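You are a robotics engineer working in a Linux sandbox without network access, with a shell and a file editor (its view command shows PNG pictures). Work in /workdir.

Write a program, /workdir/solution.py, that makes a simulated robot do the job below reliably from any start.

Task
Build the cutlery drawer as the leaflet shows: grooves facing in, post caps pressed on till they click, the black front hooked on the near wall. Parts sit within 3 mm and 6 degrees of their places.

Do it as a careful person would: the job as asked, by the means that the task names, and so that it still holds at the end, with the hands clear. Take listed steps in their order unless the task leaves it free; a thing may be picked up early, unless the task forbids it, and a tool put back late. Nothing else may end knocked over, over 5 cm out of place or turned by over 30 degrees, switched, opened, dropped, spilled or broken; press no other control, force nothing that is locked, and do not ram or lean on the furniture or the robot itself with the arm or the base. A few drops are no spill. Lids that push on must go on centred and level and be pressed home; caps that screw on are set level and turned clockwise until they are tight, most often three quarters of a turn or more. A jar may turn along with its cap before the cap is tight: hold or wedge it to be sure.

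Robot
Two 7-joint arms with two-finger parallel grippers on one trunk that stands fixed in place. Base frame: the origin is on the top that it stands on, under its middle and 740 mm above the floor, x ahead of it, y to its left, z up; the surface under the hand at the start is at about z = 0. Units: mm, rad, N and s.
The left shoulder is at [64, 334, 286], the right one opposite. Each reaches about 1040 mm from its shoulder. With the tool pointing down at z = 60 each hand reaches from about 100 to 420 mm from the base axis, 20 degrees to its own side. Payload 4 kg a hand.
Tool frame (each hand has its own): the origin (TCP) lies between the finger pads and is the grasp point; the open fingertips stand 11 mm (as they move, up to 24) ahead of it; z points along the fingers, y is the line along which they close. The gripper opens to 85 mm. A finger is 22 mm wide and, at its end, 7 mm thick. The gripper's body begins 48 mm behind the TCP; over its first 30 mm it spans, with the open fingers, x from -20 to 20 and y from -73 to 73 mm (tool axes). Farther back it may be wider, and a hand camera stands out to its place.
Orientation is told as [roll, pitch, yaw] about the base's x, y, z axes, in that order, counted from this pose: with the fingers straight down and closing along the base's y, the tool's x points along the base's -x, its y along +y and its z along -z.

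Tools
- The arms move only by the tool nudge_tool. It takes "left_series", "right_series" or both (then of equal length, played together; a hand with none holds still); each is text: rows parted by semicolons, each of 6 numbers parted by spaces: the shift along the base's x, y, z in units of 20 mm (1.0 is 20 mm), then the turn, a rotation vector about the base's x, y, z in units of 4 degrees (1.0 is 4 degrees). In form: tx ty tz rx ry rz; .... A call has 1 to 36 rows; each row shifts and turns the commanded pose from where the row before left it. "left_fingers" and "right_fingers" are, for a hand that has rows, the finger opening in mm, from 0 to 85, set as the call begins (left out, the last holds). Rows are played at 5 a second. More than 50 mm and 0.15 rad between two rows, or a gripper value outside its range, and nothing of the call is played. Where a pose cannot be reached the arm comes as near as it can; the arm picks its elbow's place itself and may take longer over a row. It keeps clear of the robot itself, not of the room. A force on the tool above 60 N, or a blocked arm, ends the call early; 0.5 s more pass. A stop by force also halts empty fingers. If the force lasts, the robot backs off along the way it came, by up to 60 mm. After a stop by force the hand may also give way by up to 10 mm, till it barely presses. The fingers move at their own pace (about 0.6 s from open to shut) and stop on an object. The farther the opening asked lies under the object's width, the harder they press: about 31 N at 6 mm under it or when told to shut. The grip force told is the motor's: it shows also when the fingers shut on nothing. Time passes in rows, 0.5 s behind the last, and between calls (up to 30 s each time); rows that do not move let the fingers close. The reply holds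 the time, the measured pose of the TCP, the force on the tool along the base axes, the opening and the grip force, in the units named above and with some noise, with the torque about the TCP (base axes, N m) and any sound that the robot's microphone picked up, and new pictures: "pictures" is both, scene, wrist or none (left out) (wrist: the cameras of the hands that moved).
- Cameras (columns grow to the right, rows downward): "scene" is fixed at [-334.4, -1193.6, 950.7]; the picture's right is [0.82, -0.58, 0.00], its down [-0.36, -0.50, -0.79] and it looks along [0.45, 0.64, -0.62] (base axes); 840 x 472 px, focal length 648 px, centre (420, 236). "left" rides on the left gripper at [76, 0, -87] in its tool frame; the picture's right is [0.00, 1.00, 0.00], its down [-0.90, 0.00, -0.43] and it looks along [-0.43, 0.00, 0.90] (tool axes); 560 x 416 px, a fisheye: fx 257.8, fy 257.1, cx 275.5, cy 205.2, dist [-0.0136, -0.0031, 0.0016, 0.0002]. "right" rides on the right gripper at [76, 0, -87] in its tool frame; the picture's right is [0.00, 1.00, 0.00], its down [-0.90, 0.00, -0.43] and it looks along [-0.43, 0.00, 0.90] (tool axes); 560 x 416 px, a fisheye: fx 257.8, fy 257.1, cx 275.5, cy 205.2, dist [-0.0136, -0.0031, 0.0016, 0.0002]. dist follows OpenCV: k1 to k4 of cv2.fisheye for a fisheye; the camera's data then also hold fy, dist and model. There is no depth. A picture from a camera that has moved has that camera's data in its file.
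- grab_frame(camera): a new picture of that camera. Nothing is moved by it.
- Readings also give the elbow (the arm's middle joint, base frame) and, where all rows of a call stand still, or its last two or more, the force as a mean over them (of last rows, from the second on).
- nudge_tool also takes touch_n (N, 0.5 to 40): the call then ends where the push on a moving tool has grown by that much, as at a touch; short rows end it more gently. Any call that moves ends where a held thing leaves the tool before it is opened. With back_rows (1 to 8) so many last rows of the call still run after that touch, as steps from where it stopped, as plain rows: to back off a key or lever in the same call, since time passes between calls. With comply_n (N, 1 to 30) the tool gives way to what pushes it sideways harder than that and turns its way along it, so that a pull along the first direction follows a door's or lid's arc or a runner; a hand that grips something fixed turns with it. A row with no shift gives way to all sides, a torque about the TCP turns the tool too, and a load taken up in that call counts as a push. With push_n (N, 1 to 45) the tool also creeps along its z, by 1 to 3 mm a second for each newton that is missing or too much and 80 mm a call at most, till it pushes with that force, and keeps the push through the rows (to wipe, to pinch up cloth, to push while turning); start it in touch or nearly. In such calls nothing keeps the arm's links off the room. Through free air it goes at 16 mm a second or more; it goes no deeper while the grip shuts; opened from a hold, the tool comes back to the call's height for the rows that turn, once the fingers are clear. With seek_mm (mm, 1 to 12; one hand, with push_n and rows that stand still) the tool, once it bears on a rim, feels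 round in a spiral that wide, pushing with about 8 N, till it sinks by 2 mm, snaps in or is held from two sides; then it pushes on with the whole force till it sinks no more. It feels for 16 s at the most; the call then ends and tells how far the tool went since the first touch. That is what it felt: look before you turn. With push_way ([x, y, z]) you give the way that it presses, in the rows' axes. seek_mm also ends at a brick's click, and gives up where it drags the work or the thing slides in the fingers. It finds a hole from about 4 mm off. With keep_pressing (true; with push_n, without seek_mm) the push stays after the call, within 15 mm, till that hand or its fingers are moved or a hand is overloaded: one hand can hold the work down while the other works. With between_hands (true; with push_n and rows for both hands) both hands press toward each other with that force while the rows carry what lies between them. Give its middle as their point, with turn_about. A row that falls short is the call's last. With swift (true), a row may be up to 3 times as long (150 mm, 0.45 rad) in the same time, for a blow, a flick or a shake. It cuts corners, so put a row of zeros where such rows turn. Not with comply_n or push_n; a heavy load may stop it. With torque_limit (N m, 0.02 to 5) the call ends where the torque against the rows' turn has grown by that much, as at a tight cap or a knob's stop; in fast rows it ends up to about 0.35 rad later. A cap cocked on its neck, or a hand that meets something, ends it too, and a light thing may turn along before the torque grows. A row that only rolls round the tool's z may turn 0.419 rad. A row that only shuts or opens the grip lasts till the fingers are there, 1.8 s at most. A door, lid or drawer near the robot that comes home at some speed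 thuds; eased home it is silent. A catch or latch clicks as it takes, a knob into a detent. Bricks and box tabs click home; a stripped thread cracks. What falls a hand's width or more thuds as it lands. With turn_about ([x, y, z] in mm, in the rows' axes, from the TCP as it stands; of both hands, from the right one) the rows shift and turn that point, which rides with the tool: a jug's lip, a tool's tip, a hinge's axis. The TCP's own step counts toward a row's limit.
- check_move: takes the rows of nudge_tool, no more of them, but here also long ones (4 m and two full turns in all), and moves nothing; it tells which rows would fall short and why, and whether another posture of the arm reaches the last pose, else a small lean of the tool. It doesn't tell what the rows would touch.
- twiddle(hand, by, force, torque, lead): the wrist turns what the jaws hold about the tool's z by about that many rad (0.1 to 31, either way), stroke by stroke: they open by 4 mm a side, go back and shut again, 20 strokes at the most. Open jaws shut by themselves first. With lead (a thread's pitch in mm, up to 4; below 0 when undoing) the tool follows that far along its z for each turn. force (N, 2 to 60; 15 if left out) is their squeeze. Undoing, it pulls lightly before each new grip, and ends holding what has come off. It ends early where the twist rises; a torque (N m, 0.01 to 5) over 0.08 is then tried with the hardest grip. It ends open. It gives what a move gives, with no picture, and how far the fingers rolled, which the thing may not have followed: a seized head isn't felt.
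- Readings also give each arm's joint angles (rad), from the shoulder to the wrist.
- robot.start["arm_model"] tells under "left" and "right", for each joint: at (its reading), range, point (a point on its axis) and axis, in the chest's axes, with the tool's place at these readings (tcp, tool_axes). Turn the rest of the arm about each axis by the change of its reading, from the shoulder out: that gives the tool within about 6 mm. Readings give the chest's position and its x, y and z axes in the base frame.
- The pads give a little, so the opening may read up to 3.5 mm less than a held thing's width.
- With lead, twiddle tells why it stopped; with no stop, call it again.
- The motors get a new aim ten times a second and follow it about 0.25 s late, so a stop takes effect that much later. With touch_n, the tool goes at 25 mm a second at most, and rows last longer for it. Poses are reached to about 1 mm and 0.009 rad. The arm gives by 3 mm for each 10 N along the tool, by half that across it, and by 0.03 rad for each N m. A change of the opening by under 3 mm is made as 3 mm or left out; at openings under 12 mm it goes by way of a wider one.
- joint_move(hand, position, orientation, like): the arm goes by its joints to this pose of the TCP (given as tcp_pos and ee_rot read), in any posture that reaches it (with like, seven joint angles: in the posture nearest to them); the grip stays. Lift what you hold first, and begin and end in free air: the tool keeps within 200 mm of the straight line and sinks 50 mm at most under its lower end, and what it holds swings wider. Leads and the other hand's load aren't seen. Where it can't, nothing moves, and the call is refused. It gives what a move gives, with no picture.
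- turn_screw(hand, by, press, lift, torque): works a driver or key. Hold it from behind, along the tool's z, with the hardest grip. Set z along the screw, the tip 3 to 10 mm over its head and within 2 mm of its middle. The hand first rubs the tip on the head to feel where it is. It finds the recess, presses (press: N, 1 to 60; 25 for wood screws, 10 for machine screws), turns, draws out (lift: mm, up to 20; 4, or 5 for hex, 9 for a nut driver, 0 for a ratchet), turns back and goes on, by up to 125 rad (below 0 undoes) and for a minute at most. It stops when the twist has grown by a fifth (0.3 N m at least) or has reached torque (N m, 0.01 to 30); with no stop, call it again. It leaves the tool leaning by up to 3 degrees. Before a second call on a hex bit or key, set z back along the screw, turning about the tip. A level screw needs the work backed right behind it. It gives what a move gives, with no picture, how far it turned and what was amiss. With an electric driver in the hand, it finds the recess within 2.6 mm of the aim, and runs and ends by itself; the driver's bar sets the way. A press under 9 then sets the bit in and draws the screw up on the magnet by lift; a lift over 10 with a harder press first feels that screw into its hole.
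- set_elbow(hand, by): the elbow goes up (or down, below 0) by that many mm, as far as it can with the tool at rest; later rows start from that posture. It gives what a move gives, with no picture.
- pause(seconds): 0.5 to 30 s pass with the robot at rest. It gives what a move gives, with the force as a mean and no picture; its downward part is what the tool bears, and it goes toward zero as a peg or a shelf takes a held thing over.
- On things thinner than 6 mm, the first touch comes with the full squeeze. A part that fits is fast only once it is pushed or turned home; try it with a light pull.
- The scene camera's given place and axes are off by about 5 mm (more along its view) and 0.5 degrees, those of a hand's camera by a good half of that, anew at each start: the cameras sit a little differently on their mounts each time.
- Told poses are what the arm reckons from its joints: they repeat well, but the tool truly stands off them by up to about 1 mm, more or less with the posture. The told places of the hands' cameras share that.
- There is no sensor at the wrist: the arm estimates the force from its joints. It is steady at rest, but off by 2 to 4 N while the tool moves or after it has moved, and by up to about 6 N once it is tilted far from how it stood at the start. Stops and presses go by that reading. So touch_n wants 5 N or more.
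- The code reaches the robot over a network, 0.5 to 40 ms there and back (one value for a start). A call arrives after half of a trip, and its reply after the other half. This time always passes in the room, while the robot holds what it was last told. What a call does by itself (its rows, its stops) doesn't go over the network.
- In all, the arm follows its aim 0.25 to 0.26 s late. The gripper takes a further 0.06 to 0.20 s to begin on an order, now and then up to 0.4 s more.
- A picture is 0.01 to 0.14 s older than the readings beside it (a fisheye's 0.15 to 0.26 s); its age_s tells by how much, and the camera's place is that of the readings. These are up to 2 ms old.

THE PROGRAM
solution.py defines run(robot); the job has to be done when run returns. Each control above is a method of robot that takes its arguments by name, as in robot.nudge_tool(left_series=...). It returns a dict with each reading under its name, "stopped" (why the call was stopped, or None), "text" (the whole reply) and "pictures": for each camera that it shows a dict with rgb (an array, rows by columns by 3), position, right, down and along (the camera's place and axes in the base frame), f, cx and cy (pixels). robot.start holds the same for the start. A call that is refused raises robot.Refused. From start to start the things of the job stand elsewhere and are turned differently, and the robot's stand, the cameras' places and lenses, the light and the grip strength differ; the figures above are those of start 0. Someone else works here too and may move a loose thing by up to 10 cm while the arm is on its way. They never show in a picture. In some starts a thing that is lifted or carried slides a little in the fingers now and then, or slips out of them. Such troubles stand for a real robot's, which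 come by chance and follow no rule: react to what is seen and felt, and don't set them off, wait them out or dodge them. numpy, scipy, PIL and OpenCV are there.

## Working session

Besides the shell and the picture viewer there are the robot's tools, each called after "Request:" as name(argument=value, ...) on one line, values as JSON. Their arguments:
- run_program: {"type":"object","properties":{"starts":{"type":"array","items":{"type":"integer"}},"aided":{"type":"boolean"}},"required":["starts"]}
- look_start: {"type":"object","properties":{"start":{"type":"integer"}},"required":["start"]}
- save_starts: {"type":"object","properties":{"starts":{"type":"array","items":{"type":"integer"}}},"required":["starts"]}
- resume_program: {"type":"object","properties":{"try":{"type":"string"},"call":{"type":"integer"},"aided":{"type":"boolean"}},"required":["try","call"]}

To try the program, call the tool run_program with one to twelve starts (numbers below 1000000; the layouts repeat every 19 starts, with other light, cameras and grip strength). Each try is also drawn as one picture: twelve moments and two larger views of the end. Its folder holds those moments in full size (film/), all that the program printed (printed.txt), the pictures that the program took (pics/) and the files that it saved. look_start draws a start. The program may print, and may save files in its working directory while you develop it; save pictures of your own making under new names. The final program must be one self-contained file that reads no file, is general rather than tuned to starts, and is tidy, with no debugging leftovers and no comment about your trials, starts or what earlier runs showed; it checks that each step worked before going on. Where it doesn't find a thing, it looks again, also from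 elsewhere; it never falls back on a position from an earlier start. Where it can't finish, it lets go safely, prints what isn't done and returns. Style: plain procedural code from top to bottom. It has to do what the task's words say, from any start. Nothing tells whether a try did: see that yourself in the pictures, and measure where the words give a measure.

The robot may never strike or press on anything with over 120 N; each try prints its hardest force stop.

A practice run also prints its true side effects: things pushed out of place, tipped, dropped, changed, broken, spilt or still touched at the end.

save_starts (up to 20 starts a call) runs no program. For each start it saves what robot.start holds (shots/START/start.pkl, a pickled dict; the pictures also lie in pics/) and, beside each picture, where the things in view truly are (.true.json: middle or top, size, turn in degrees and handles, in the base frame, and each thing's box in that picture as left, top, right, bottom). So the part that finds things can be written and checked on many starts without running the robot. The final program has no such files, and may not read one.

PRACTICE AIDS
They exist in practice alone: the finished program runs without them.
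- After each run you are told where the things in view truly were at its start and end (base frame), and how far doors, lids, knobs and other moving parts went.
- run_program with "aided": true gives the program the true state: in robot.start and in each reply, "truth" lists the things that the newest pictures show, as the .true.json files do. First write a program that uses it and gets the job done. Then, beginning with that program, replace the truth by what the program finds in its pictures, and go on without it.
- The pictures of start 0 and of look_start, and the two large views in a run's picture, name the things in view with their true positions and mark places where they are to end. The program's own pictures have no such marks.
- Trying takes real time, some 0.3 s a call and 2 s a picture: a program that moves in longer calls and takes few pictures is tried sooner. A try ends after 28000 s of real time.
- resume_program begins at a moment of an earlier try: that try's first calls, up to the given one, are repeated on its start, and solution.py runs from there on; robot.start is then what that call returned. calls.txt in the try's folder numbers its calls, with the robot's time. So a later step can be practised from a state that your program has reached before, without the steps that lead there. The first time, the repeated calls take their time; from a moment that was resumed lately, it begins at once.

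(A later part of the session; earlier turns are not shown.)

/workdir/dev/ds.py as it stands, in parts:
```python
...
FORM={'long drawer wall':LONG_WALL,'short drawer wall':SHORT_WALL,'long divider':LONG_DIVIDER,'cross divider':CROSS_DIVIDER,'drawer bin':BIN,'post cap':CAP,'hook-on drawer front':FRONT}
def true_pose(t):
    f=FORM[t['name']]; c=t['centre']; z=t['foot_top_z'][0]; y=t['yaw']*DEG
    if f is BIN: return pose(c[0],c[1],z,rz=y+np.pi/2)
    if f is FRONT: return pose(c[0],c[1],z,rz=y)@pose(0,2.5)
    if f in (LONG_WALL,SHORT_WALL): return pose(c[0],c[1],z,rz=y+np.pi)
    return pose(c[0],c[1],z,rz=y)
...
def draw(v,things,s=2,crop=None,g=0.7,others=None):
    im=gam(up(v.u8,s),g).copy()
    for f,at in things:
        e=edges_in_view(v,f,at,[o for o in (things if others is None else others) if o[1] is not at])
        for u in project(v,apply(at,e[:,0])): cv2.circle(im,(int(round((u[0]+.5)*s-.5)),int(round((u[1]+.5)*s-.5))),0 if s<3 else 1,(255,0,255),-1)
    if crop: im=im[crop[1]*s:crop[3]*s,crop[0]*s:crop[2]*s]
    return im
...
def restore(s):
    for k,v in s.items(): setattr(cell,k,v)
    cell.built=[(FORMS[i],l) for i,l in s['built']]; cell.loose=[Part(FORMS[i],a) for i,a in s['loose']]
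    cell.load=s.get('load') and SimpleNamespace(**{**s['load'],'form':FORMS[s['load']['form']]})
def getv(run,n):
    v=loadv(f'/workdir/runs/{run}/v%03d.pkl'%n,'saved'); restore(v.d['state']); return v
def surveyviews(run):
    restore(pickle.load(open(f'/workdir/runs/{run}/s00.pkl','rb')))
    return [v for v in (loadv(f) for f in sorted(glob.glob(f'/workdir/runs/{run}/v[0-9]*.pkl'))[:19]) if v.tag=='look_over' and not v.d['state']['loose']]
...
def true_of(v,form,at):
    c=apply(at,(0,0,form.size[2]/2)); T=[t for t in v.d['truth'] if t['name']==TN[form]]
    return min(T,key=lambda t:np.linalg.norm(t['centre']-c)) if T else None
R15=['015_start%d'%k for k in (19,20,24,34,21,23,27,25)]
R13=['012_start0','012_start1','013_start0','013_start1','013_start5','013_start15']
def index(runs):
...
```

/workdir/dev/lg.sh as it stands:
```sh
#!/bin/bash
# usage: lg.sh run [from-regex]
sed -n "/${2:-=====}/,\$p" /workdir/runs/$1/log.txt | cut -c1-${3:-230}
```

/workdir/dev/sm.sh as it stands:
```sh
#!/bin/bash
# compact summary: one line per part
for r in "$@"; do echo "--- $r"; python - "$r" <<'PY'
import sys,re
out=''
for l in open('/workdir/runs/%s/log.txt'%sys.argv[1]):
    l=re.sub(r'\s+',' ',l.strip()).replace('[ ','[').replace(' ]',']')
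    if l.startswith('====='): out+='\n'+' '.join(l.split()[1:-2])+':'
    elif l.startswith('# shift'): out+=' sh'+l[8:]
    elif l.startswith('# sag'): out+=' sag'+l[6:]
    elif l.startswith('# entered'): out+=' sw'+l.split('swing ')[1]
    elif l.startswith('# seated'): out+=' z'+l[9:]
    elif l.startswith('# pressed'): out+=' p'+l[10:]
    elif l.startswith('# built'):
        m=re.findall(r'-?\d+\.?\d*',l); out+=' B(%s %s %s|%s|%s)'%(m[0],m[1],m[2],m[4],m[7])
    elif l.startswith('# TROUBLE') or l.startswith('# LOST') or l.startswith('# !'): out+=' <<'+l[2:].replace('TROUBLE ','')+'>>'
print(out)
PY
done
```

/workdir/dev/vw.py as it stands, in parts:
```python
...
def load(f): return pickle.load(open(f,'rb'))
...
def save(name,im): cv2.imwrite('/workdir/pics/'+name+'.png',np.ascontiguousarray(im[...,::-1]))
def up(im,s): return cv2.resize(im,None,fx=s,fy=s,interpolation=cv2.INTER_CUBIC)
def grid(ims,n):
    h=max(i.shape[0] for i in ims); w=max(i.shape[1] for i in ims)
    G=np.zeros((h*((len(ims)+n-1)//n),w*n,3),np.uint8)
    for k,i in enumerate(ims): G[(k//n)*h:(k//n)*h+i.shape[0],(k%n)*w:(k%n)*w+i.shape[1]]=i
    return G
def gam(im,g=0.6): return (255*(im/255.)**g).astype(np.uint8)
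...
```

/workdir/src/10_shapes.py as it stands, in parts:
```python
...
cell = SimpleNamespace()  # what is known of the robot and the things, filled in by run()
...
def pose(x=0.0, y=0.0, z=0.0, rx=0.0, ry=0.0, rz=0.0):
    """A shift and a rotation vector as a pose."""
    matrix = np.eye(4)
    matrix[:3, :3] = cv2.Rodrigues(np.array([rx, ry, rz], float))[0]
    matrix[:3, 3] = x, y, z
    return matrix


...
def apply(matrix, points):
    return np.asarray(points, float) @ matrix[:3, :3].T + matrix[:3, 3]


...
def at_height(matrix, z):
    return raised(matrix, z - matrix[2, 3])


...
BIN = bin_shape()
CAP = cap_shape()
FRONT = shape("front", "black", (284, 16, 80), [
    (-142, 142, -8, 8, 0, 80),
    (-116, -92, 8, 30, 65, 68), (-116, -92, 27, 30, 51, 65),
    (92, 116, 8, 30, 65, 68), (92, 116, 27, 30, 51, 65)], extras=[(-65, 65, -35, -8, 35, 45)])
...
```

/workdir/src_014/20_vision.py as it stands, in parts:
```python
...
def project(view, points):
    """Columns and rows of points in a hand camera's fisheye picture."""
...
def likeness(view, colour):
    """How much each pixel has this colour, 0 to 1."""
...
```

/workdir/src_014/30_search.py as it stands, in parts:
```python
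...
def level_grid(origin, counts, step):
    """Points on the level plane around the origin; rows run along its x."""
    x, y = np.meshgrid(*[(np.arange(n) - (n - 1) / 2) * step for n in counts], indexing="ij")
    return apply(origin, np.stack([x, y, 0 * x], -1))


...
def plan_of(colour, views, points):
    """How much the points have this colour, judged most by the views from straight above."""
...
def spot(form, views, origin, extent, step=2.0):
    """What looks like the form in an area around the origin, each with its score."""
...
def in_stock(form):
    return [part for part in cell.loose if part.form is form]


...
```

View /workdir/start0/pics/000_scene.png

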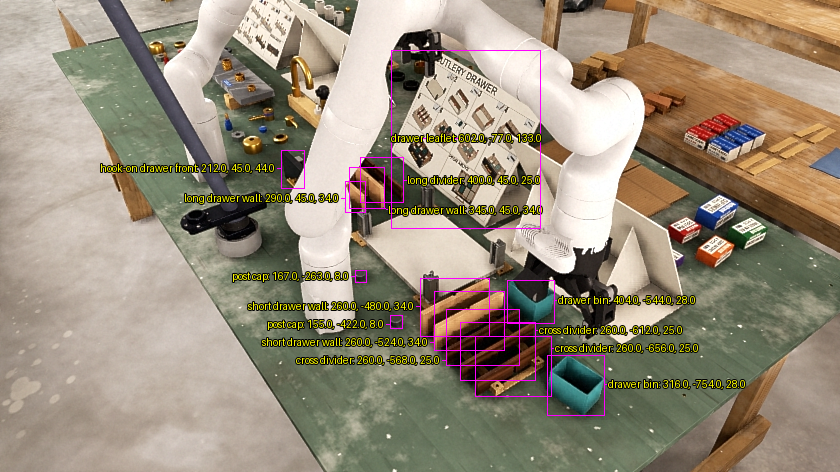

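```bash
cd /workdir && cp -r src src_015 && export OMP_NUM_THREADS=1 && time TH=3 python dev/ev.py stock,near,hand 2>&1 | cut -c1-170 | tail -120
```

```text
hand b     n=31 med [-0.11 -0.11  0.96 -0.22  0.19  2.04] mad [0.72 0.45 0.74 0.41 0.93 1.39] min [-2.72 -1.28 -0.82 -0.96 -1.91 -2.97] max [1.48 1.93 2.48 0.74 1.93 4.44
       015_start27 53 [-1.45 -0.05  2.48  0.17 -0.25 -2.97]
       015_start27 56 [-1.23 -0.65  2.21  0.74 -0.13 -2.85]
hand cd    n=34 med [-0.66 -0.38  1.08 -0.12 -0.23 -0.23] mad [0.98 0.71 0.45 0.47 0.68 0.68] min [-1.88 -1.47 -0.2  -0.98 -2.63 -2.63] max [0.71 1.27 2.02 0.81 0.67 0.67
hand f     n=14 med [ 1.38 -0.55 -0.54  0.53  6.35  1.74] mad [0.38 0.49 0.53 0.25 2.93 0.84] min [-1.04 -1.83 -4.47 -0.74  1.56 -0.89] max [4.5  1.73 0.28 2.12 8.42 2.8 
       015_start23 75 [ 4.5  -0.79 -4.47  2.12  1.84  0.51]
hand ld    n=12 med [ 0.23 -0.24 -0.34 -0.23 -0.84 -0.84] mad [0.67 0.5  0.4  0.41 0.39 0.39] min [-1.4  -0.85 -1.05 -0.61 -1.31 -1.31] max [ 0.92  0.98  0.3   0.13 -0.18
hand lw    n=30 med [ 0.36 -0.33 -0.31  0.19 -0.36 -0.36] mad [0.71 0.53 0.6  0.58 0.41 0.41] min [-1.43 -1.14 -2.82 -1.16 -1.09 -1.09] max [ 2.11  1.07  0.9   2.55 25.51
       015_start23 20 [ 0.05 -0.4  -0.19 -0.48 25.51 25.51]
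       013_start0 16 [ 0.7  -1.14 -0.88  0.45 25.11 25.11]
hand pc    n=20 med [-0.04 -0.33  0.98 -0.33  0.    0.  ] mad [0.72 1.32 1.61 0.99 0.   0.  ] min [-2.35 -2.13 -0.9  -1.96  0.    0.  ] max [2.26 2.17 4.67 1.97 0.   0.  
hand sw    n=24 med [-0.2  -0.25  0.32 -0.05  0.    0.  ] mad [0.88 0.61 0.59 0.46 0.3  0.3 ] min [-1.3  -1.94 -1.65 -1.24 -1.15 -1.15] max [0.94 1.21 1.44 1.26 0.39 0.39
near b     n=85 med [ 0.71  0.28  0.11  0.11  0.44 99.  ] mad [0.67 0.52 0.5  0.35 0.43 0.  ] min [-4.24 -1.3  -1.62 -1.25  0.    0.  ] max [ 2.54  3.7   2.19  1.43  0.97
       015_start19 50 [ 0.83 -0.39  1.05 -0.5   0.88  0.  ]
       015_start19 55 [ 0.25  0.26  0.92 -0.47  0.89  0.  ]
       015_start34 51 [ 0.75 -0.29  0.81 -0.24  0.87  0.  ]
       015_start34 54 [-0.28  0.24  0.41  0.19  0.85  0.  ]
       015_start34 59 [-1.04 -0.29 -0.03 -0.93  0.74  0.  ]
       015_start21 47 [ 2.27 -1.27  2.19  0.56  0.87  0.  ]
       015_start21 51 [ 2.51 -0.4   0.37 -0.87  0.72  0.  ]
       015_start21 56 [ 2.23 -0.64  1.85 -0.37  0.87  0.  ]
       015_start21 60 [ 2.5  -0.38  1.26  0.08  0.86  0.  ]
       015_start21 64 [ 2.54 -0.47  1.89 -0.22  0.87  0.  ]
       015_start21 68 [ 2.24 -0.59  1.85 -0.12  0.87  0.  ]
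       015_start23 52 [-0.51  1.1  -0.3  -0.34  0.93  0.  ]
       015_start23 57 [-0.38  0.29 -1.09 -0.36  0.91  0.  ]
       015_start27 47 [-0.53  0.77 -1.17  0.37  0.86  0.  ]
       015_start27 52 [-0.89  1.57 -1.47  0.15  0.9   0.  ]
       015_start27 55 [-1.24  0.99 -1.62 -0.68  0.91  0.  ]
       015_start25 50 [-3.88  1.87 -1.14 -0.09  0.   99.  ]
       015_start25 53 [-0.63  3.35 -0.08  0.38  0.   99.  ]
       015_start25 59 [-1.22  3.7  -0.67  0.05  0.   99.  ]
       015_start25 71 [-2.46  0.27 -0.28 -0.47  0.   99.  ]
       015_start25 74 [-4.24  1.15 -0.08  1.43  0.   99.  ]
       015_start25 77 [-0.82  3.28 -0.08  0.26  0.   99.  ]
       015_start25 80 [-1.25  0.28 -0.16 -0.24  0.81  0.  ]
       015_start25 88 [-2.12  1.63 -0.23 -1.22  0.64  0.  ]
       013_start0 47 [ 1.97  0.63  1.11 -0.01  0.87  0.  ]
       013_start0 51 [-0.03  0.93 -0.43 -0.93  0.76  0.  ]
       013_start0 55 [ 1.56  0.64  1.07 -0.04  0.87  0.  ]
       013_start0 59 [ 0.15  0.55  0.1  -0.32  0.68  0.  ]
       013_start0 63 [ 1.35  0.54 -0.24 -0.25  0.87  0.  ]
       013_start0 67 [1.16 0.6  0.72 0.19 0.85 0.  ]
       013_start0 70 [ 0.41  0.58 -0.61 -0.38  0.88  0.  ]
       013_start0 75 [1.7  0.57 0.8  0.31 0.86 0.  ]
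       013_start0 79 [1.33 0.67 0.5  0.76 0.77 0.  ]
       013_start5 50 [-2.3  -1.07 -0.81 -0.13  0.82  0.  ]
       013_start15 47 [-1.21 -0.73 -0.36 -0.21  0.97  0.  ]
       013_start15 52 [ 0.52 -0.88  1.37 -0.41  0.87  0.  ]
       013_start15 56 [ 0.61 -0.42  1.4  -0.57  0.87  0.  ]
       013_start15 60 [-0.18 -0.23  1.25  0.29  0.87  0.  ]
       013_start15 64 [ 0.43 -0.35  1.3  -0.41  0.87  0.  ]
near cd    n=32 med [-0.5  -0.24 -0.08 -0.16  0.89  0.  ] mad [0.73 0.56 0.15 0.14 0.03 0.  ] min [-1.9  -1.73 -0.24 -0.63  0.59  0.  ] max [0.96 1.51 0.44 0.08 0.92 0.  
near f     n=15 med [-0.12  0.42 -0.6   0.1   0.81  0.  ] mad [1.42 0.65 0.91 0.39 0.12 0.  ] min [-3.07 -2.06 -4.28 -0.27  0.    0.  ] max [  1.78   2.21   0.5  179.86  
       015_start19 99 [-2.44 -1.56 -2.36  0.1   0.   99.  ]
       015_start34 76 [-3.07  2.21 -4.27 -0.27  0.68  0.  ]
       015_start23 74 [  0.08  -1.33   0.01 179.81   0.92   0.  ]
       013_start0 99 [-1.66  0.29 -4.23 -0.12  0.62  0.  ]
       013_start0 103 [  0.76   0.42  -0.49 179.86   0.87   0.  ]
       013_start0 115 [-2.78  0.07 -4.28 -0.18  0.62  0.  ]
       013_start0 119 [  0.66   0.86  -0.57 179.64   0.89   0.  ]
       013_start0 123 [ -0.12   0.52  -0.6  179.4    0.81   0.  ]
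near ld    n=10 med [-0.33 -0.25 -0.14 -0.11  0.91  0.  ] mad [0.52 0.6  0.28 0.11 0.01 0.  ] min [-1.13 -0.89 -0.4  -0.28  0.63  0.  ] max [0.52 0.66 0.32 0.   0.92 0.  
near lw    n=27 med [ 0.14 -0.01  0.22 -0.11  0.96  0.  ] mad [0.63 0.57 0.31 0.09 0.   0.  ] min [-1.19 -0.85 -0.42 -0.39  0.92  0.  ] max [2.28 2.46 0.86 0.05 0.96 0.  
near pc    n=43 med [ 0.99 -0.13  0.03  0.    0.62  0.  ] mad [0.86 0.83 0.04 0.   0.08 0.  ] min [-0.63 -2.04 -0.03 -0.    0.51  0.  ] max [ 3.45  1.35  0.14 -0.    0.95
near sw    n=22 med [ 0.17 -0.31  0.25 -0.03  0.96  0.  ] mad [0.5  0.46 0.24 0.14 0.   0.  ] min [-1.28 -1.55 -0.1  -0.3   0.93  0.  ] max [0.8  1.18 0.77 0.22 0.96 0.  
stock b    n=28 med [-0.62  0.13  0.02 -0.05  0.48] mad [2.27 1.67 0.56 0.84 0.11] min [-3.73 -3.23 -1.13 -1.67  0.29] max [2.91 3.24 1.82 3.26 0.62]
       015_start23 0 [-2.72 -1.95  0.07  3.26  0.48]
stock cd   n=42 med [ 0.28 -0.07 -0.39 -0.09  0.58] mad [0.92 0.55 1.37 0.13 0.08] min [-1.39 -1.99 -2.51 -0.47  0.31] max [1.86 0.85 2.63 0.26 0.67]
stock count n=14 med [0.] mad [0.] min [0] max [1]
stock f    n=13 med [-0.31  0.27 -0.95  0.03  0.5 ] mad [0.64 0.46 0.89 0.04 0.03] min [-1.57 -0.98 -2.77 -0.12  0.46] max [0.13 1.49 0.54 0.08 0.61]
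stock ld   n=14 med [ 0.02  0.14 -0.92 -0.11  0.56] mad [1.13 0.47 1.11 0.04 0.03] min [-1.33 -0.6  -3.48 -0.2   0.52] max [1.47 1.42 0.7  0.   0.62]
stock lw   n=28 med [-0.04 -0.16 -0.01 -0.03  0.65] mad [1.11 0.66 0.94 0.08 0.06] min [-1.52 -1.75 -2.04 -0.18  0.6 ] max [1.62 0.78 1.18 0.06 0.77]
stock pc   n=56 med [-0.17  0.38  0.    0.    0.62] mad [1.15 0.95 0.07 0.   0.07] min [-1.92 -2.33 -0.76 -0.    0.52] max [ 2.45  3.98  0.53 -0.    0.71]
       015_start24 0 [ 1.49  3.96 -0.02  0.    0.63]
       015_start34 0 [-0.12  3.98 -0.01 -0.    0.6 ]
stock sw   n=28 med [ 0.06 -0.7   0.   -0.12  0.59] mad [0.76 1.12 1.37 0.15 0.06] min [-2.15 -4.17 -3.73 -1.14  0.5 ] max [1.01 0.24 1.76 1.04 0.64]
       015_start24 0 [-2.15 -4.13 -3.73 -0.54  0.56]
       013_start15 0 [-1.98 -4.17 -1.4  -0.19  0.5 ]
real	2m13.269s
user	4m11.255s
sys	0m4.694s
```

```bash
cd /workdir && dev/sm.sh 015_start21 015_start19 015_start24 | cut -c1-260
```

```text
--- 015_start21

0 long wall 77.6: sh0.09 sag[-0.] sw[0.2] z0.27 B(0.3 0.1 -1.|0.25|0.89)
1 long wall 130.5: sh0.09 sag[-0.9] sw[0.] z0.49 B(0.1 -0.2 -0.1|0.4|0.94)
2 short wall 179.1: sh0.99 sag[0.2] sw[0.4] z0.47 B(-1. -0.2 1.1|-0.24|0.87)
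3 short wall 223.2: sh-0.36 sag[0.2] sw[-0.] z0.99 B(0. -0.4 -0.6|0.39|0.92)
4 long divider 256.5: sh0.44 sag[-0.4] sw[-0.] z1.01 B(-0.3 -0.2 0.2|-0.45|0.84)
5 cross divider 291.0: sh0.08 sag[0.5] sw[-2.9] z0.47 B(-0.1 0.2 -0.4|-0.04|0.94)
6 cross divider 325.9: sh1.62 sag[0.5] sw[-2.7] z0.47 B(-0. 0.2 0.6|0.37|0.81)
7 cross divider 360.1: sh0.17 sag[0.2] sw[-2.9] z0.09 B(0. 0. 0.1|0.66|0.93)
8 bin 392.4: sag[0.9 4.4] sag[1.4 4.8] sag[1.1 4.7] <<the bin has slid in the fingers>> sag[0. 3.1] sw[-0.3 -0.1] sw[-0.9 -0.6] z0.87 B(0. -2. -2.1|1.07|1.0)
9 bin 470.3: sag[0.8 3.9] sag[0.8 4.1] sag[0.8 4.2] <<the bin has slid in the fingers>> sag[0.2 3.7] sag[0.1 3.5] sag[0.3 3.7] <<the bin has slid in the fingers>> sag[0.8 4.2] sag[0.9 4.1] sag[0.8 4.2] <<the bin has slid in the fingers>> sag[1.2 4.4] sag[1. 4.
10 post cap 611.3: p-4.51 [-0.5 1.4] B(0.9 -0.2 -0.6|0.28|0.53)
11 post cap 650.8: p-5.46 [-1.2 -0.7] B(0.2 -0.1 -1.|0.08|0.47)
12 post cap 686.8: p-2.75 [0.5 0.3] B(-0.4 -0.1 -0.4|-0.11|0.61)
13 post cap 725.7: p0.13 [-0.2 1.3] B(-0.5 0. -1.1|-0.13|0.58)
14 front 763.3: sag[3.1 0.9] sag[2.5 1.3] sw[0.7 0.2] z1.26 B(-0.1 0.3 -0.3|0.6|0.7)
--- 015_start19

0 long wall 76.6: sh0.25 sag[-0.4] sw[-0.4] z0.13 B(0. -0.3 -0.1|-0.37|0.81)
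1 long wall 130.3: sh-0.43 sag[-0.9] sw[-2.4] z34.87 z32.87 z32.67 <<the long wall does not go all the way down>> sh-1.21 sag[-0.4] sw[0.] z0.41 B(-0.9 -0.3 0.2|0.58|0.93)
2 short wall 242.9: sh0.32 sag[-0.] sw[-4.5] z0.39 B(0.1 -0.1 -0.5|-0.17|0.94)
3 short wall 287.0: sh-0.96 sag[-0.] sw[0.] z0.01 B(0.1 -0.3 -0.1|-0.35|0.95)
4 long divider 320.4: sh1.03 sag[-1.3] sw[-0.2] z0.21 B(-0.7 -0.6 0.2|0.3|0.85)
5 cross divider 354.1: sh-0.4 sag[-0.] sw[0.2] z0.04 B(0. 0.2 -0.6|-0.49|0.91)
6 cross divider 388.2: sh-0.32 sag[-2.6] sw[2.2] z-0.43 B(0. 0.1 -0.4|0.43|0.98)
7 cross divider 420.8: sh-0.32 sag[-0.] sw[-0.9] z-0.58 B(-0.1 0.9 0.5|-0.11|0.87)
8 bin 454.8: sag[0.6 2.9] sw[0.1 0.1] sw[0.2 0.1] z1.35 B(0. -1. -2.6|1.08|1.0)
9 bin 497.4: sag[0.3 2.7] sw[0.1 0.3] sw[0.4 -1.4] z0.75 B(0. 2.1 -3.9|1.04|0.99)
10 post cap 538.6: p-1.7 [-0.8 0.1] B(0.2 -0. -0.3|0.06|0.5)
11 post cap 577.8: p-1.49 [-0.4 -1.3] B(-0.2 -0.3 -1.3|-0.04|0.5)
12 post cap 612.5: p-5.07 [1.6 -0.7] B(-0.2 -0.1 -0.2|-0.03|0.58)
13 post cap 642.9: p-0.49 [-0. -1.3] B(-0.2 0. -0.6|-0.14|0.56)
14 front 682.3: <<no front was found that a hand can take to its place>> <<no front was found that a hand can take to its place>> <<no front was found that a hand can take to its place>> <<no front was found that a hand can take to its place>>
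--- 015_start24

0 long wall 72.9: sh0.52 sag[-0.4] sw[0.4] z-0.37 B(-0.6 -0.3 -0.2|0.03|0.88)
1 long wall 118.5: sh-1.0 sag[0.8] sw[3.4] z36.1 z27.23 z24.9 <<the long wall does not go all the way down>> sh-0.5 sag[0.2] sw[2.8] z37.81 z33.35 z16.71 <<the long wall does not go all the way down>> <<the left hand did not get there (stopped in row 5 (left h
```

View /workdir/runs/015_start21/film.png

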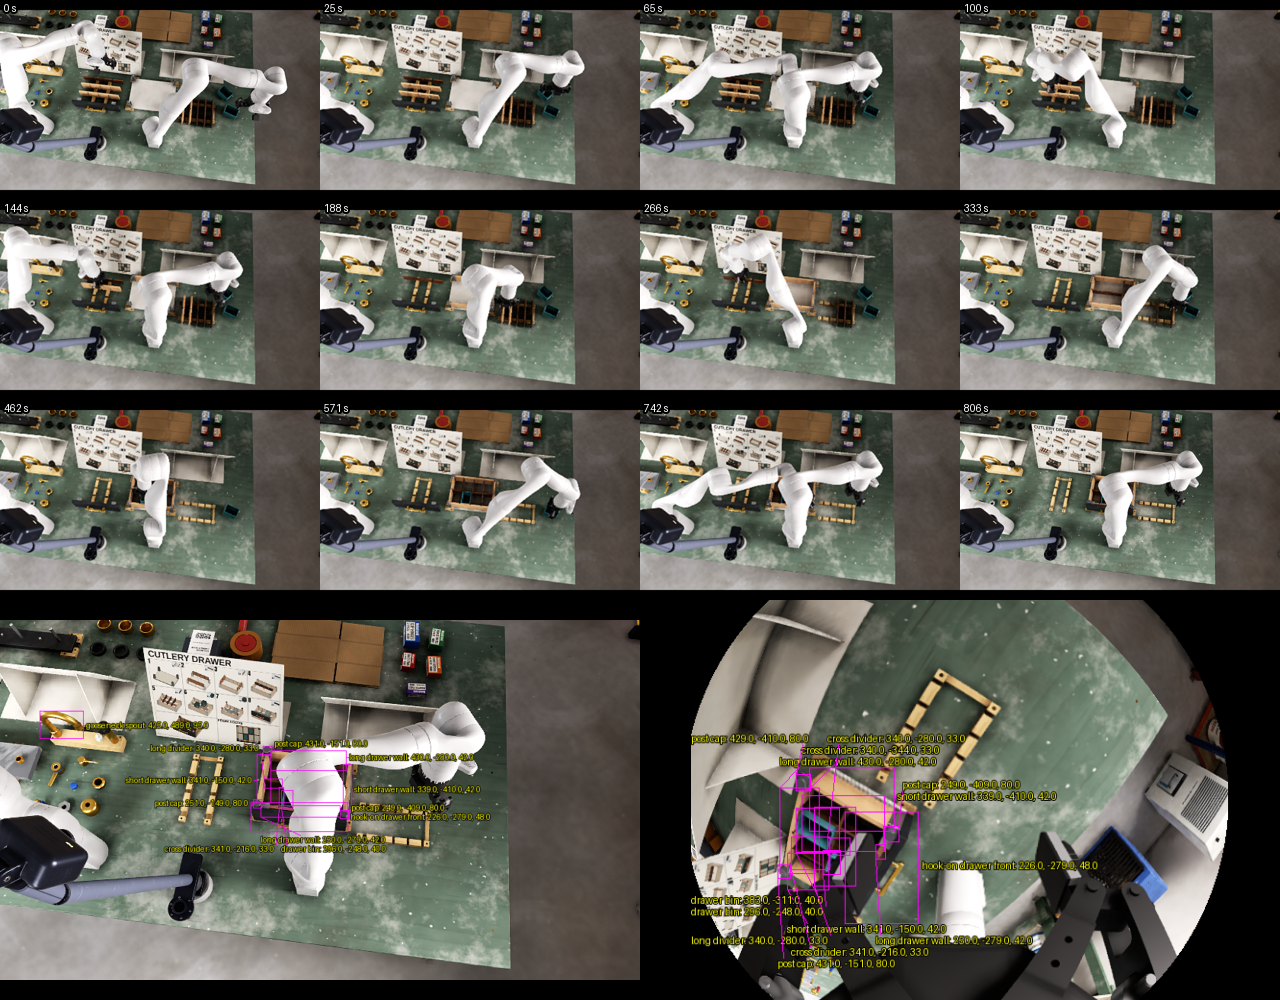

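```bash
cd /workdir && cat runs/015_start21/printed.txt | head -20; dev/lg.sh 015_start24 "===== 1 " 250 | head -70
```

```text
===== 1 long wall 118.5 cpu 16
  121.1 l 9 to [290.7 546.6 167.9] err [-0.9  0.1 -1.3] [-0.3  0.1 -0.1] F [0.6, 1.2, 2.2] M [-0.33, 0.22, -0.12] w 45.2 E 69  
  view 19 approach 
# near 0.77 0.96
# pre long wall left [290.38 545.17   4.38   0.     0.     1.57] [  2.12   0.   -59.17  -0.    -0.09  -0.  ] 10.0
  123.1 l 2 to [290.4 547.3 123.5] err [ 0.   0.4 -0.8] [-0.2  0.2 -0.1] F [0.2, 1.4, 1.9] M [-0.19, 0.03, -0.14] w 28.4 E 81  
  124.0 l 2 to [290.4 547.3  93.5] err [ 0.5 -0.1  0.1] [-0.   0.1 -0. ] F [1.5, 2.3, 1.0] M [-0.32, 0.17, -0.13] w 28.4 E 89  
  126.0 l 7 to [290.4 547.3  63.5] err [ 0.6  0.1 -0.1] [-0.   0.1 -0. ] F [-0.1, 1.6, 3.0] M [-0.4, -0.22, 0.1] w 28.4 E 88 {'touch_n': 7} 
  127.5 l 3 to [290.4 547.3  63.5] err [ 0.5  0.1 -0.2] [-0.   0.1 -0. ] F [-0.6, 1.6, 3.1] M [-0.29, -0.15, 0.1] w 10.0 E 89  
  129.2 l 6 to [290.4 547.3 163.5] err [ 0.5  0.  -0. ] [-0.2  0.1 -0. ] F [0.6, 1.8, -0.3] M [-0.26, -0.17, 0.04] w 10.0 E 73  
  132.5 l 14 to [269.5 376.2 167. ] err [ 0.2 -0.1  0.1] [-0.1 -0.2  0.2] F [0.7, 2.2, 0.1] M [-0.46, -0.1, -0.12] w 10.0 E 3  
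  135.6 l 13 to [250.2 218.2 153.7] err [ 1.2 -0.9  0.3] [-0.1 -0.2 -0. ] F [1.5, 1.8, 0.1] M [-0.35, 0.15, -0.04] w 10.0 E 9  
  view 20 enter true-est [-0.4 -0.2  0. ] tilt 0 foot [94.0, 155.0]
# held [0.   0.15 0.  ] [ 0.    0.   -0.01] 98 0.89
# shift -1.0
# sag [0.8]
# drawer [ 1.7 -0.1 -1.5] [0.05 0.03 0.35] 505 0.87 [-0.5  0.6]
  137.7 l 4 to [252.1 216.5 133.8] err [ 0.1  0.2 -0.3] [-0.2 -0.1  0.3] F [0.9, 1.0, 1.2] M [-0.27, 0.14, 0.09] w 10.0 E 11 {'touch_n': 12} 
  138.4 l 1 to [252.1 216.5 130.8] err [0.3 0.1 0.1] [-0.2 -0.1  0.3] F [1.1, 0.6, 1.6] M [-0.27, 0.13, 0.03] w 10.0 E 11  
  144.9 l 30 to [252.1 216.5 120.3] err [-0.4  0.2 -0.3] [-0.2  0.1  0.2] F [-1.8, 4.9, 2.5] M [-0.38, -0.02, -0.01] w 10.0 E 12  
  view 21 enter true-est [ 0.7  0.5 -0.1] tilt 4 foot [52.0, 129.0]
# entered 72.0 -9.3 swing [3.4]
  147.3 l 10 to [252.1 216.5  73.3] err [-0.5  1.3 32.1] [-0.2 -0.   0.2] F [-1.1, 2.2, 0.6] M [-0.21, 0.03, -0.02] w 10.0 E 9 {'touch_n': 12} ['stopped in row 5 (left hand): the force on the tool changed by as much as was asked']
# seated 36.1
  153.8 l 30 to [252.1 216.5  99.4] err [-0.3  0.6  4.3] [0.6 0.1 0. ] F [-2.3, 7.9, 14.6] M [-0.23, 0.11, 0.04] w 10.0 E 9  
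  155.2 l 6 to [252.1 216.5  73.3] err [-0.4 -0.6 23.2] [ 0.4  0.1 -0.1] F [-0.9, 0.2, -1.8] M [-0.31, 0.25, 0.01] w 10.0 E 9 {'touch_n': 12} ['stopped in row 4 (left hand): the force on the tool changed by as much as was asked']
# seated 27.23
  161.7 l 30 to [252.1 216.5  90.5] err [ 0.2 -0.6  5. ] [-0.2  0.1  0.2] F [-3.4, 4.2, 11.8] M [-0.57, -0.05, 0.03] w 10.0 E 11  
  162.7 l 4 to [252.1 216.5  73.3] err [-0.1 -1.1 20.9] [-0.2  0.1  0. ] F [-1.4, 0.9, -1.1] M [-0.33, -0.08, 0.01] w 10.0 E 10 {'touch_n': 12} ['stopped in row 2 (left hand): the force on the tool changed by as much as was asked']
# seated 24.9
  169.2 l 30 to [252.1 216.5  88.2] err [-0.4 -0.3  5.8] [-0.  -0.  -0.1] F [-3.9, 0.9, 14.5] M [-0.34, 0.14, -0.02] w 10.0 E 11  
# TROUBLE the long wall does not go all the way down
  171.9 l 11 to [252.1 216.5 188.3] err [0.5 0.5 0.8] [-0.  -0.1 -0.1] F [-0.2, 2.7, 0.8] M [-0.5, -0.07, -0.15] w 10.0 E 6  
  175.0 l 13 to [272.3 388.6 188.3] err [1.3 0.3 0.9] [ 0.4 -0.3 -0.1] F [-0.2, 1.6, 0.5] M [-0.37, -0.18, 0.09] w 10.0 E 2  
  177.9 l 12 to [290.9 547.4 188.3] err [ 2.1 -0.5  0.8] [-0.1  0.2 -0.1] F [-0.3, 1.8, -0.1] M [-0.39, -0.28, 0.09] w 10.0 E 58  
  179.3 l 4 to [290.9 547.4 113.3] err [-0.4 -0.9  0.3] [-0.1  0.2 -0.2] F [1.3, 3.0, -0.1] M [-0.48, 0.25, -0.08] w 10.0 E 76  
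  183.0 l 16 to [290.9 547.4  49.3] err [0.2 1.  2.5] [-0.2  0.2 -0.2] F [-0.6, 4.3, 8.9] M [-0.59, 0.09, 0.03] w 10.0 E 78 {'touch_n': 10} 
  184.1 l 3 to [291.1 548.4  51.8] err [ 0.6 -0.6  0.2] [-0. -0.  0.] F [0.5, 1.3, 2.0] M [-0.22, 0.01, -0.17] w 28.4 E 78  
  185.2 l 3 to [291.1 548.4  91.8] err [-0.  -0.6  0.4] [-0.  -0.1  0. ] F [0.4, 1.3, 1.8] M [-0.37, -0.04, 0.06] w 28.4 E 79  
  186.5 l 4 to [291.1 547.8 130. ] err [0.3 0.  0.7] [ 0.  0. -0.] F [0.0, 1.7, 1.7] M [-0.41, 0.01, 0.05] w 28.4 E 73  
  187.8 l 2 to [290.4 547.3 169.4] err [ 0.1 -0.1 -0.6] [ 0.3  0.2 -0.1] F [1.3, 1.1, 1.6] M [-0.28, 0.26, -0.09] w 45.2 E 61  
  view 22 approach 
# near 0.76 0.92
# pre long wall left [291.19 545.91   3.85   0.     0.     1.57] [  2.12   0.   -59.17  -0.    -0.09  -0.  ] 10.0
  189.9 l 2 to [291.2 548.  123. ] err [-0.1 -0.2  0.1] [-0.1  0.1  0.1] F [2.0, 1.6, 0.8] M [-0.32, 0.43, -0.09] w 28.4 E 73  
  190.9 l 2 to [291.2 548.   93. ] err [ 0.2  0.1 -0.4] [-0.2  0.2  0.1] F [0.2, 0.6, 1.1] M [-0.16, -0.13, -0.09] w 28.4 E 77  
  192.6 l 6 to [291.2 548.   63. ] err [ 0.2  0.4 -0.2] [-0.1  0.1  0.1] F [0.8, 1.2, 0.9] M [-0.18, 0.07, -0.11] w 28.4 E 78 {'touch_n': 7} 
  194.1 l 3 to [291.2 548.   63. ] err [ 0.   0.4 -0.3] [-0.2  0.2  0.1] F [-0.1, 1.2, 1.1] M [-0.19, 0.08, -0.14] w 10.0 E 78  
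  196.0 l 6 to [291.2 548.  163. ] err [-0.1 -0.1  0.5] [-0.1  0.1  0.1] F [-0.2, 0.7, 0.4] M [-0.19, -0.11, -0.07] w 10.0 E 63  
  199.3 l 14 to [269.9 376.4 167.3] err [ 0.9 -0.5  0.6] [ 0.1  0.1 -0.1] F [2.2, 0.5, 0.3] M [-0.26, 0.2, -0.13] w 10.0 E 1  
  202.4 l 13 to [250.2 217.9 153.6] err [ 1.3 -0.6  0.5] [-0.  -0.2  0.2] F [0.5, 1.5, 0.9] M [-0.33, 0.01, -0.03] w 10.0 E 11  
  view 23 enter true-est [-0.   0.4 -0. ] tilt 0 foot [95.0, 155.0]
# held [0.   0.39 0.  ] [ 0.    0.   -0.06] 92 0.86
# shift -0.5
# sag [0.2]
# drawer [ 1.6 -0.4 -2. ] [0.03 0.03 0.03] 509 0.74 [-0.3  0.5]
  204.7 l 5 to [252.3 216.9 133.2] err [ 0.1  0.  -0.6] [-0.  -0.1 -0.3] F [0.6, 1.7, 0.8] M [-0.38, -0.02, 0.07] w 10.0 E 15 {'touch_n': 12} 
  205.4 l 1 to [252.3 216.9 130.2] err [-0.1  0.   0.7] [-0.  -0.1 -0.3] F [-0.4, 0.8, 0.9] M [-0.22, -0.13, 0.06] w 10.0 E 16  
  211.9 l 30 to [252.3 216.9 119.7] err [-1.3  0.6  0.6] [-0.2  0.1 -0. ] F [-3.3, 1.7, 6.1] M [-0.65, 0.02, 0.14] w 10.0 E 13  
  view 24 enter true-est [1.5 0.4 0.7] tilt 3 foot [54.0, 129.0]
# entered 72.0 -8.49 swing [2.8]
  214.2 l 10 to [252.2 216.9  72.7] err [-0.8  1.5 33.8] [-0.1 -0.   0.1] F [-1.4, 1.5, 1.0] M [-0.16, -0.24, 0.11] w 10.0 E 13 {'touch_n': 12} ['stopped in row 5 (left hand): the force on the tool changed by as much as was asked']
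# seated 37.81
  220.8 l 30 to [252.3 216.9 100.5] err [-0.8  0.3  2.7] [0.4 0.4 0. ] F [-4.6, 4.7, 9.3] M [-0.06, -0.1, 0.12] w 10.0 E 14  
  221.8 l 6 to [252.2 216.9  72.7] err [-0.9 -0.  29.3] [0.5 0.2 0.1] F [-1.4, 1.2, -0.9] M [-0.04, 0.05, -0.07] w 10.0 E 14 {'touch_n': 12} ['stopped in row 2 (left hand): the force on the tool changed by as much as was asked']
# seated 33.35
  228.3 l 30 to [252.3 216.9  96. ] err [-0.2  0.2  6. ] [-0.1  0.   0. ] F [-4.0, 6.4, 14.9] M [-0.05, 0.18, 0.26] w 10.0 E 14  
  229.9 l 5 to [252.2 216.9  72.7] err [ 0.7 -1.9 12.7] [-0.4  0.1  0.1] F [-2.4, 1.8, -2.3] M [-0.53, 0.04, 0.17] w 10.0 E 15 {'touch_n': 12} ['stopped in row 5 (left hand): the force on the tool changed by as much as was asked']
# seated 16.71
  236.4 l 30 to [252.2 216.9  79.4] err [-0.5 -0.1  4.1] [-0.  -0.3 -0.2] F [-8.2, -0.6, 9.3] M [-0.46, -0.09, 0.31] w 10.0 E 15  
```

```bash
cd /workdir && cat dev/vw.py | head -50; cat > /tmp/a1.py <<'EOF'
exec(open('/workdir/dev/ds.py').read())
ims=[]
for run in ['015_start21','015_start25','015_start19']:
    I=index([run])
    a=[r for r in I if r[2]=='approach' and r[4]==10][-1]
    b=[r for r in I if r[2]=='press_on' and r[4]==10][0]
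    for r in (a,b):
        v=getv(run,r[1])
        at=(v.tool@cell.load.held) if r is b else min(in_stock(CAP),key=lambda p:np.linalg.norm(p.at[:2,3]-v.tool[:2,3])).at
        t=true_of(v,CAP,at); tp=true_pose(t)
        c=project(v,apply(tp,(0,0,8))[None])[0].astype(int)
        im=draw(v,[(CAP,tp)],s=4,crop=(c[0]-50,c[1]-50,c[0]+50,c[1]+50),g=0.55)
        ims.append(im)
save('a1',grid(ims[0::2]+ims[1::2],3))
EOF
python /tmp/a1.py
```

```text
import sys,pickle,cv2,numpy as np,glob,os
def load(f): return pickle.load(open(f,'rb'))
def rays(pic,uv):
    uv=np.asarray(uv,float)
    x=(uv[...,0]-pic['cx'])/pic['f']; y=(uv[...,1]-pic['cy'])/pic.get('fy',pic['f'])
    if 'dist' in pic:
        k=pic['dist']; td=np.hypot(x,y); t=td.copy()
        for _ in range(8): t=td/(1+k[0]*t**2+k[1]*t**4+k[2]*t**6+k[3]*t**8)
        s=np.sin(t)/np.maximum(td,1e-9); d=np.stack([x*s,y*s,np.cos(t)],-1)
    else: d=np.stack([x,y,np.ones_like(x)],-1)
    return d@np.array([pic['right'],pic['down'],pic['along']])
def proj(pic,P):
    c=(np.asarray(P,float)-pic['position'])@np.array([pic['right'],pic['down'],pic['along']]).T
    if 'dist' in pic:
        k=pic['dist']; r=np.hypot(c[...,0],c[...,1]); t=np.arctan2(r,c[...,2])
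        s=t*(1+k[0]*t**2+k[1]*t**4+k[2]*t**6+k[3]*t**8)/np.maximum(r,1e-9)
        return np.stack([c[...,0]*s*pic['f']+pic['cx'],c[...,1]*s*pic['fy']+pic['cy']],-1)
    return np.stack([c[...,0]/c[...,2]*pic['f']+pic['cx'],c[...,1]/c[...,2]*pic['f']+pic['cy']],-1)
def plane(pic,o,eu,ev,w,h,res):
    u,v=np.meshgrid(np.arange(int(w/res))*res,np.arange(int(h/res))*res)
    P=np.array(o,float)+u[...,None]*np.array(eu,float)+v[...,None]*np.array(ev,float)
    m=proj(pic,P).astype(np.float32)
    return cv2.remap(np.ascontiguousarray(pic['rgb']),m[...,0],m[...,1],cv2.INTER_CUBIC)
def save(name,im): cv2.imwrite('/workdir/pics/'+name+'.png',np.ascontiguousarray(im[...,::-1]))
def up(im,s): return cv2.resize(im,None,fx=s,fy=s,interpolation=cv2.INTER_CUBIC)
def grid(ims,n):
    h=max(i.shape[0] for i in ims); w=max(i.shape[1] for i in ims)
    G=np.zeros((h*((len(ims)+n-1)//n),w*n,3),np.uint8)
    for k,i in enumerate(ims): G[(k//n)*h:(k//n)*h+i.shape[0],(k%n)*w:(k%n)*w+i.shape[1]]=i
    return G
def gam(im,g=0.6): return (255*(im/255.)**g).astype(np.uint8)
def top(pic,cx,cy,z,wx,wy,res,tick=10,g=0.75):
    """rows = +x, columns = +y"""
    im=gam(plane(pic,[cx-wx/2,cy-wy/2,z],[0,1,0],[1,0,0],wy,wx,res),g).copy()
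    if tick:
        for k in range(-40,41):
            a=int(round((wy/2+k*tick)/res)); b=int(round((wx/2+k*tick)/res))
            c=(255,0,0) if k==0 else (255,255,0)
            cv2.line(im,(a,0),(a,8 if k%5 else 16),c,1); cv2.line(im,(0,b),(8 if k%5 else 16,b),c,1)
            for j in range(-40,41):
                cv2.circle(im,(a,int(round((wx/2+j*tick)/res))),1,(255,0,0) if j==0 and k==0 else (0,255,255),-1)
    return im
def side(pic,c,eu,w,h,res,tick=5,g=0.6):
    eu=np.array(eu,float); o=np.array(c,float)-eu*w/2+np.array([0,0,h/2])
    im=gam(plane(pic,o,eu,[0,0,-1],w,h,res),g).copy()
    for k in range(-40,41):
        for j in range(-40,41):
            cv2.circle(im,(int(round((w/2+k*tick)/res)),int(round((h/2+j*tick)/res))),1,(255,0,0) if j==0 or k==0 else (0,255,255),-1)
    return im
```

View /workdir/pics/a1.png

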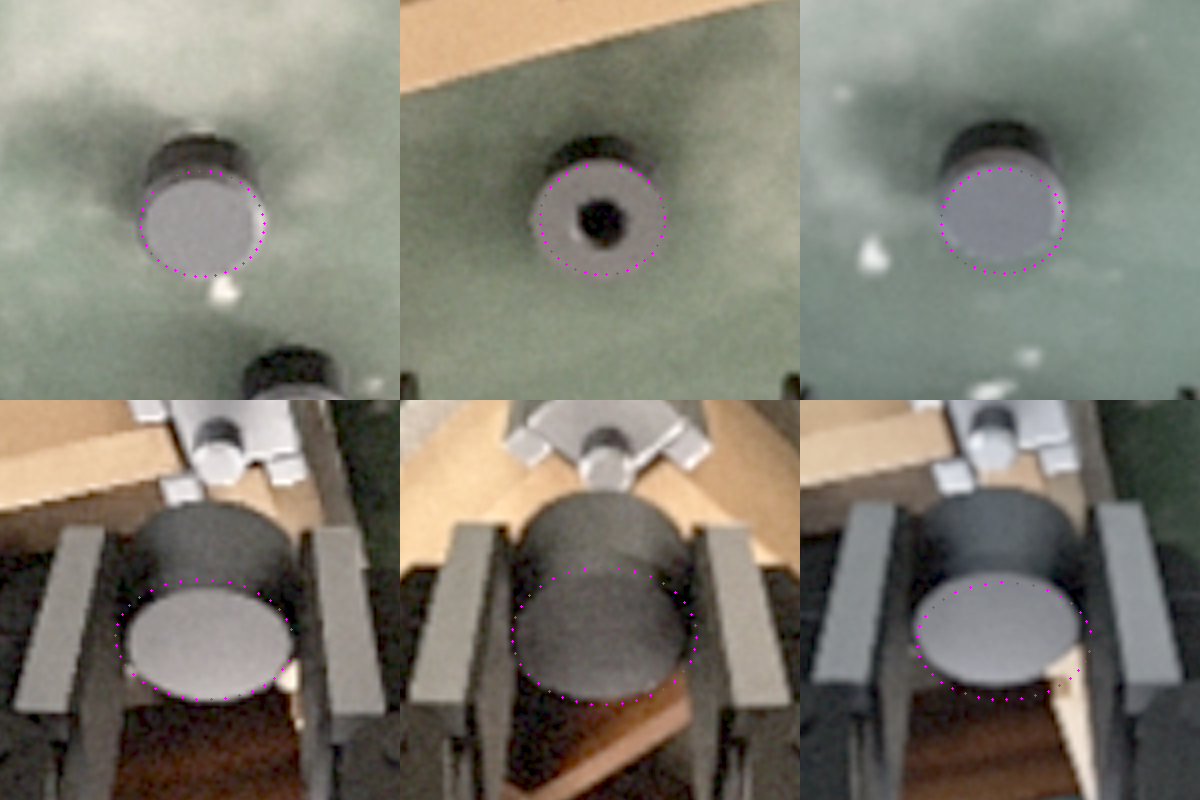

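```bash
cd /workdir && cat > /tmp/a2.py <<'EOF'
exec(open('/workdir/dev/ds.py').read())
ims=[]
for run,n,form in [('015_start25',50,BIN),('015_start25',53,BIN),('015_start21',47,BIN)]:
    v=getv(run,n)
    at=min(in_stock(form),key=lambda p:np.linalg.norm(p.at[:2,3]-v.tool[:2,3])).at
    t=true_of(v,form,at); tp=true_pose(t)
    c=project(v,apply(tp,(0,0,40))[None])[0].astype(int)
    im=draw(v,[(form,tp)],s=2,crop=(c[0]-100,c[1]-100,c[0]+100,c[1]+100),g=0.55)
    ims.append(im)
    L=(likeness(v,'teal')*255).astype(np.uint8)[c[1]-100:c[1]+100,c[0]-100:c[0]+100]
    ims.append(up(np.dstack([L]*3),2))
save('a1',grid(ims[0::2]+ims[1::2],3))
EOF
python /tmp/a2.py
```

```text
(no output)
```

View /workdir/pics/a1.png

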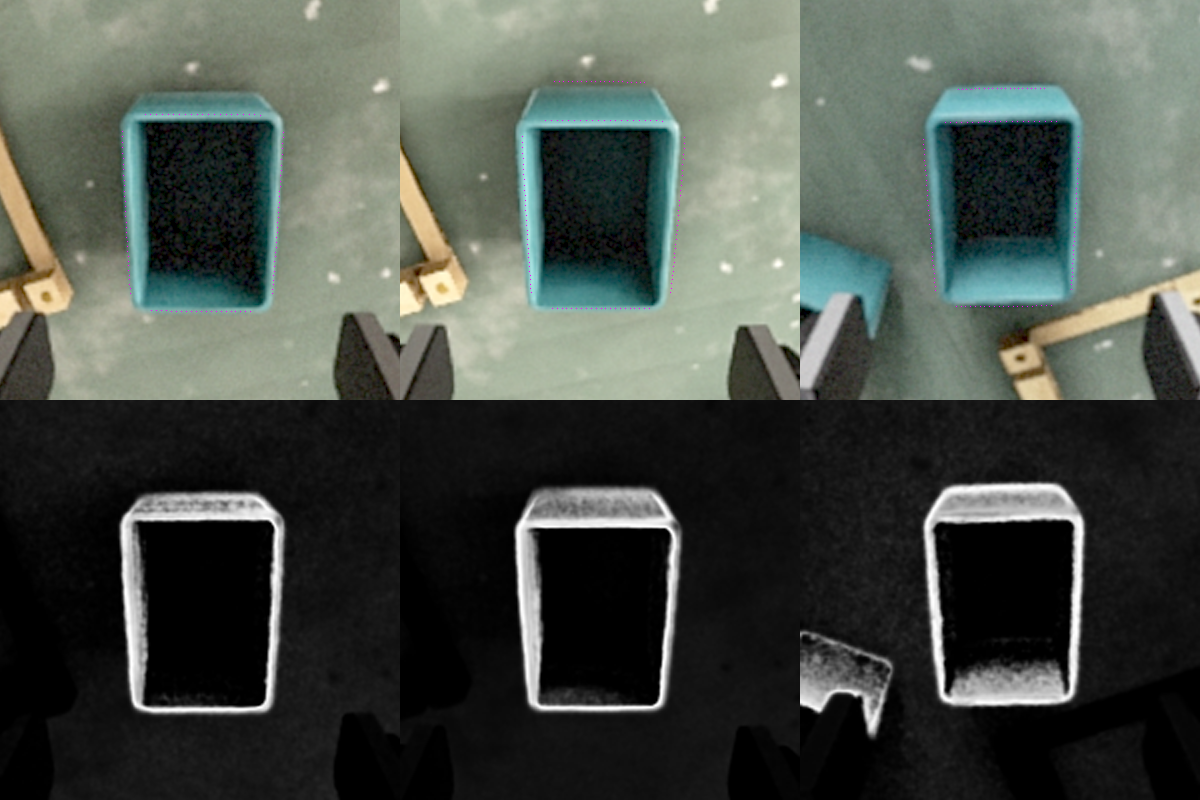

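```bash
cd /workdir && cat > /tmp/a3.py <<'EOF'
exec(open('/workdir/dev/ds.py').read())
for run in R15+R13:
    first={}; seen=set()
    for _,n,tag,lf,nb,tr,z in index([run]):
        if not tr: continue
        d=pickle.load(open(f'/workdir/runs/{run}/v%03d.pkl'%n,'rb'))
        for t in d['truth']:
            if t['name'] not in FORM: continue
            key=(t['name'],tuple(np.round(t['centre'])))
            if n<=16: first[key]=t; continue
            c=np.array(t['centre'])
            D=d['state']['drawer'][:2,3]
            if np.abs(c[:2]-D).max()<135 and abs(c[0]-D[0])<120 or c[2]>60: continue
            dist=min([np.linalg.norm(c-k[1]) for k in first if k[0]==t['name']] or [999])
            if dist>6 and key not in seen:
                seen.add(key); print(run,n,tag,nb,t['name'],c,'moved',round(dist),'tilt',t['tilt'])
EOF
python /tmp/a3.py | awk '{k=$1" "$5" "$6; c[k]++; if (c[k]<=2) print}'
```

```text
015_start24 26 look_over 1 long drawer wall [269. 547.  21.] moved 25 tilt 90
015_start34 52 look_over 8 drawer bin [ 327. -848.   28.] moved 92 tilt 0
015_start34 80 approach 14 hook-on drawer front [186.  48.  30.] moved 30 tilt 66
015_start27 83 approach 14 hook-on drawer front [186.  45.  30.] moved 30 tilt 66
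015_start25 95 approach 10 post cap [196.  91.   8.] moved 34 tilt 180
015_start25 98 approach 10 post cap [201.  97.   8.] moved 37 tilt 180
013_start0 68 look_over 8 drawer bin [ 323. -850.   28.] moved 96 tilt 0
013_start0 79 approach 9 drawer bin [ 324. -851.   28.] moved 97 tilt 0
013_start1 24 look_over 2 short drawer wall [ 312. -109.   40.] moved 36 tilt 44
013_start1 27 approach 2 short drawer wall [ 312. -109.   39.] moved 35 tilt 45
013_start5 51 look_over 8 drawer bin [ 19. 195.  28.] moved 72 tilt 0
```

```bash
cd /workdir && cat > /tmp/a4.py <<'EOF'
exec(open('/workdir/dev/ds.py').read())
run='015_start19'
V=surveyviews(run)
restore(pickle.load(open(f'/workdir/runs/{run}/s00.pkl','rb')))
for v in V: v.camera=v.told@cell.mount[v.hand]
origin=cell.drawer @ pose(-100, -40)
pts=level_grid(at_height(origin,82),[310,650],2.0)
plan=plan_of('black',V,pts)
print([(np.round(p.at[:2,3]),round(float(p.score),2)) for p in spot(FRONT,V,origin,(620,1300))])
print([(p.form.name,np.round(p.at[:2,3])) for p in cell.loose])
ims=[]
for v in sorted(V,key=lambda v:np.linalg.norm(v.camera[:2,3]-(208,45)))[:2]:
    print(v.n,np.round(v.camera[:3,3]),cell.white[v.hand])
    ims+= [gam(v.u8,0.7),np.dstack([(likeness(v,'black')*255).astype(np.uint8)]*3)]
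G=grid(ims,2)
P=np.dstack([(np.clip(plan,0,1)*255).astype(np.uint8)]*3)
save('a1',grid([G,P],1)[:832+310])
EOF
python /tmp/a4.py
```

```text
[]
[('cross divider', array([ 260., -612.])), ('long wall', array([291.,  47.])), ('post cap', array([ 156., -422.])), ('bin', array([ 315., -756.])), ('long wall', array([346.,  47.])), ('post cap', array([ 129., -199.])), ('short wall', array([ 260., -524.])), ('post cap', array([ 169., -262.])), ('post cap', array([ 183., -137.])), ('short wall', array([ 259., -483.])), ('long divider', array([401.,  46.])), ('cross divider', array([ 260., -656.])), ('bin', array([ 403., -545.])), ('cross divider', array([ 260., -568.]))]
13 [301.  47. 328.] [208.1836  208.80835 209.42627]
14 [441.  47. 329.] [208.1836  208.80835 209.42627]
```

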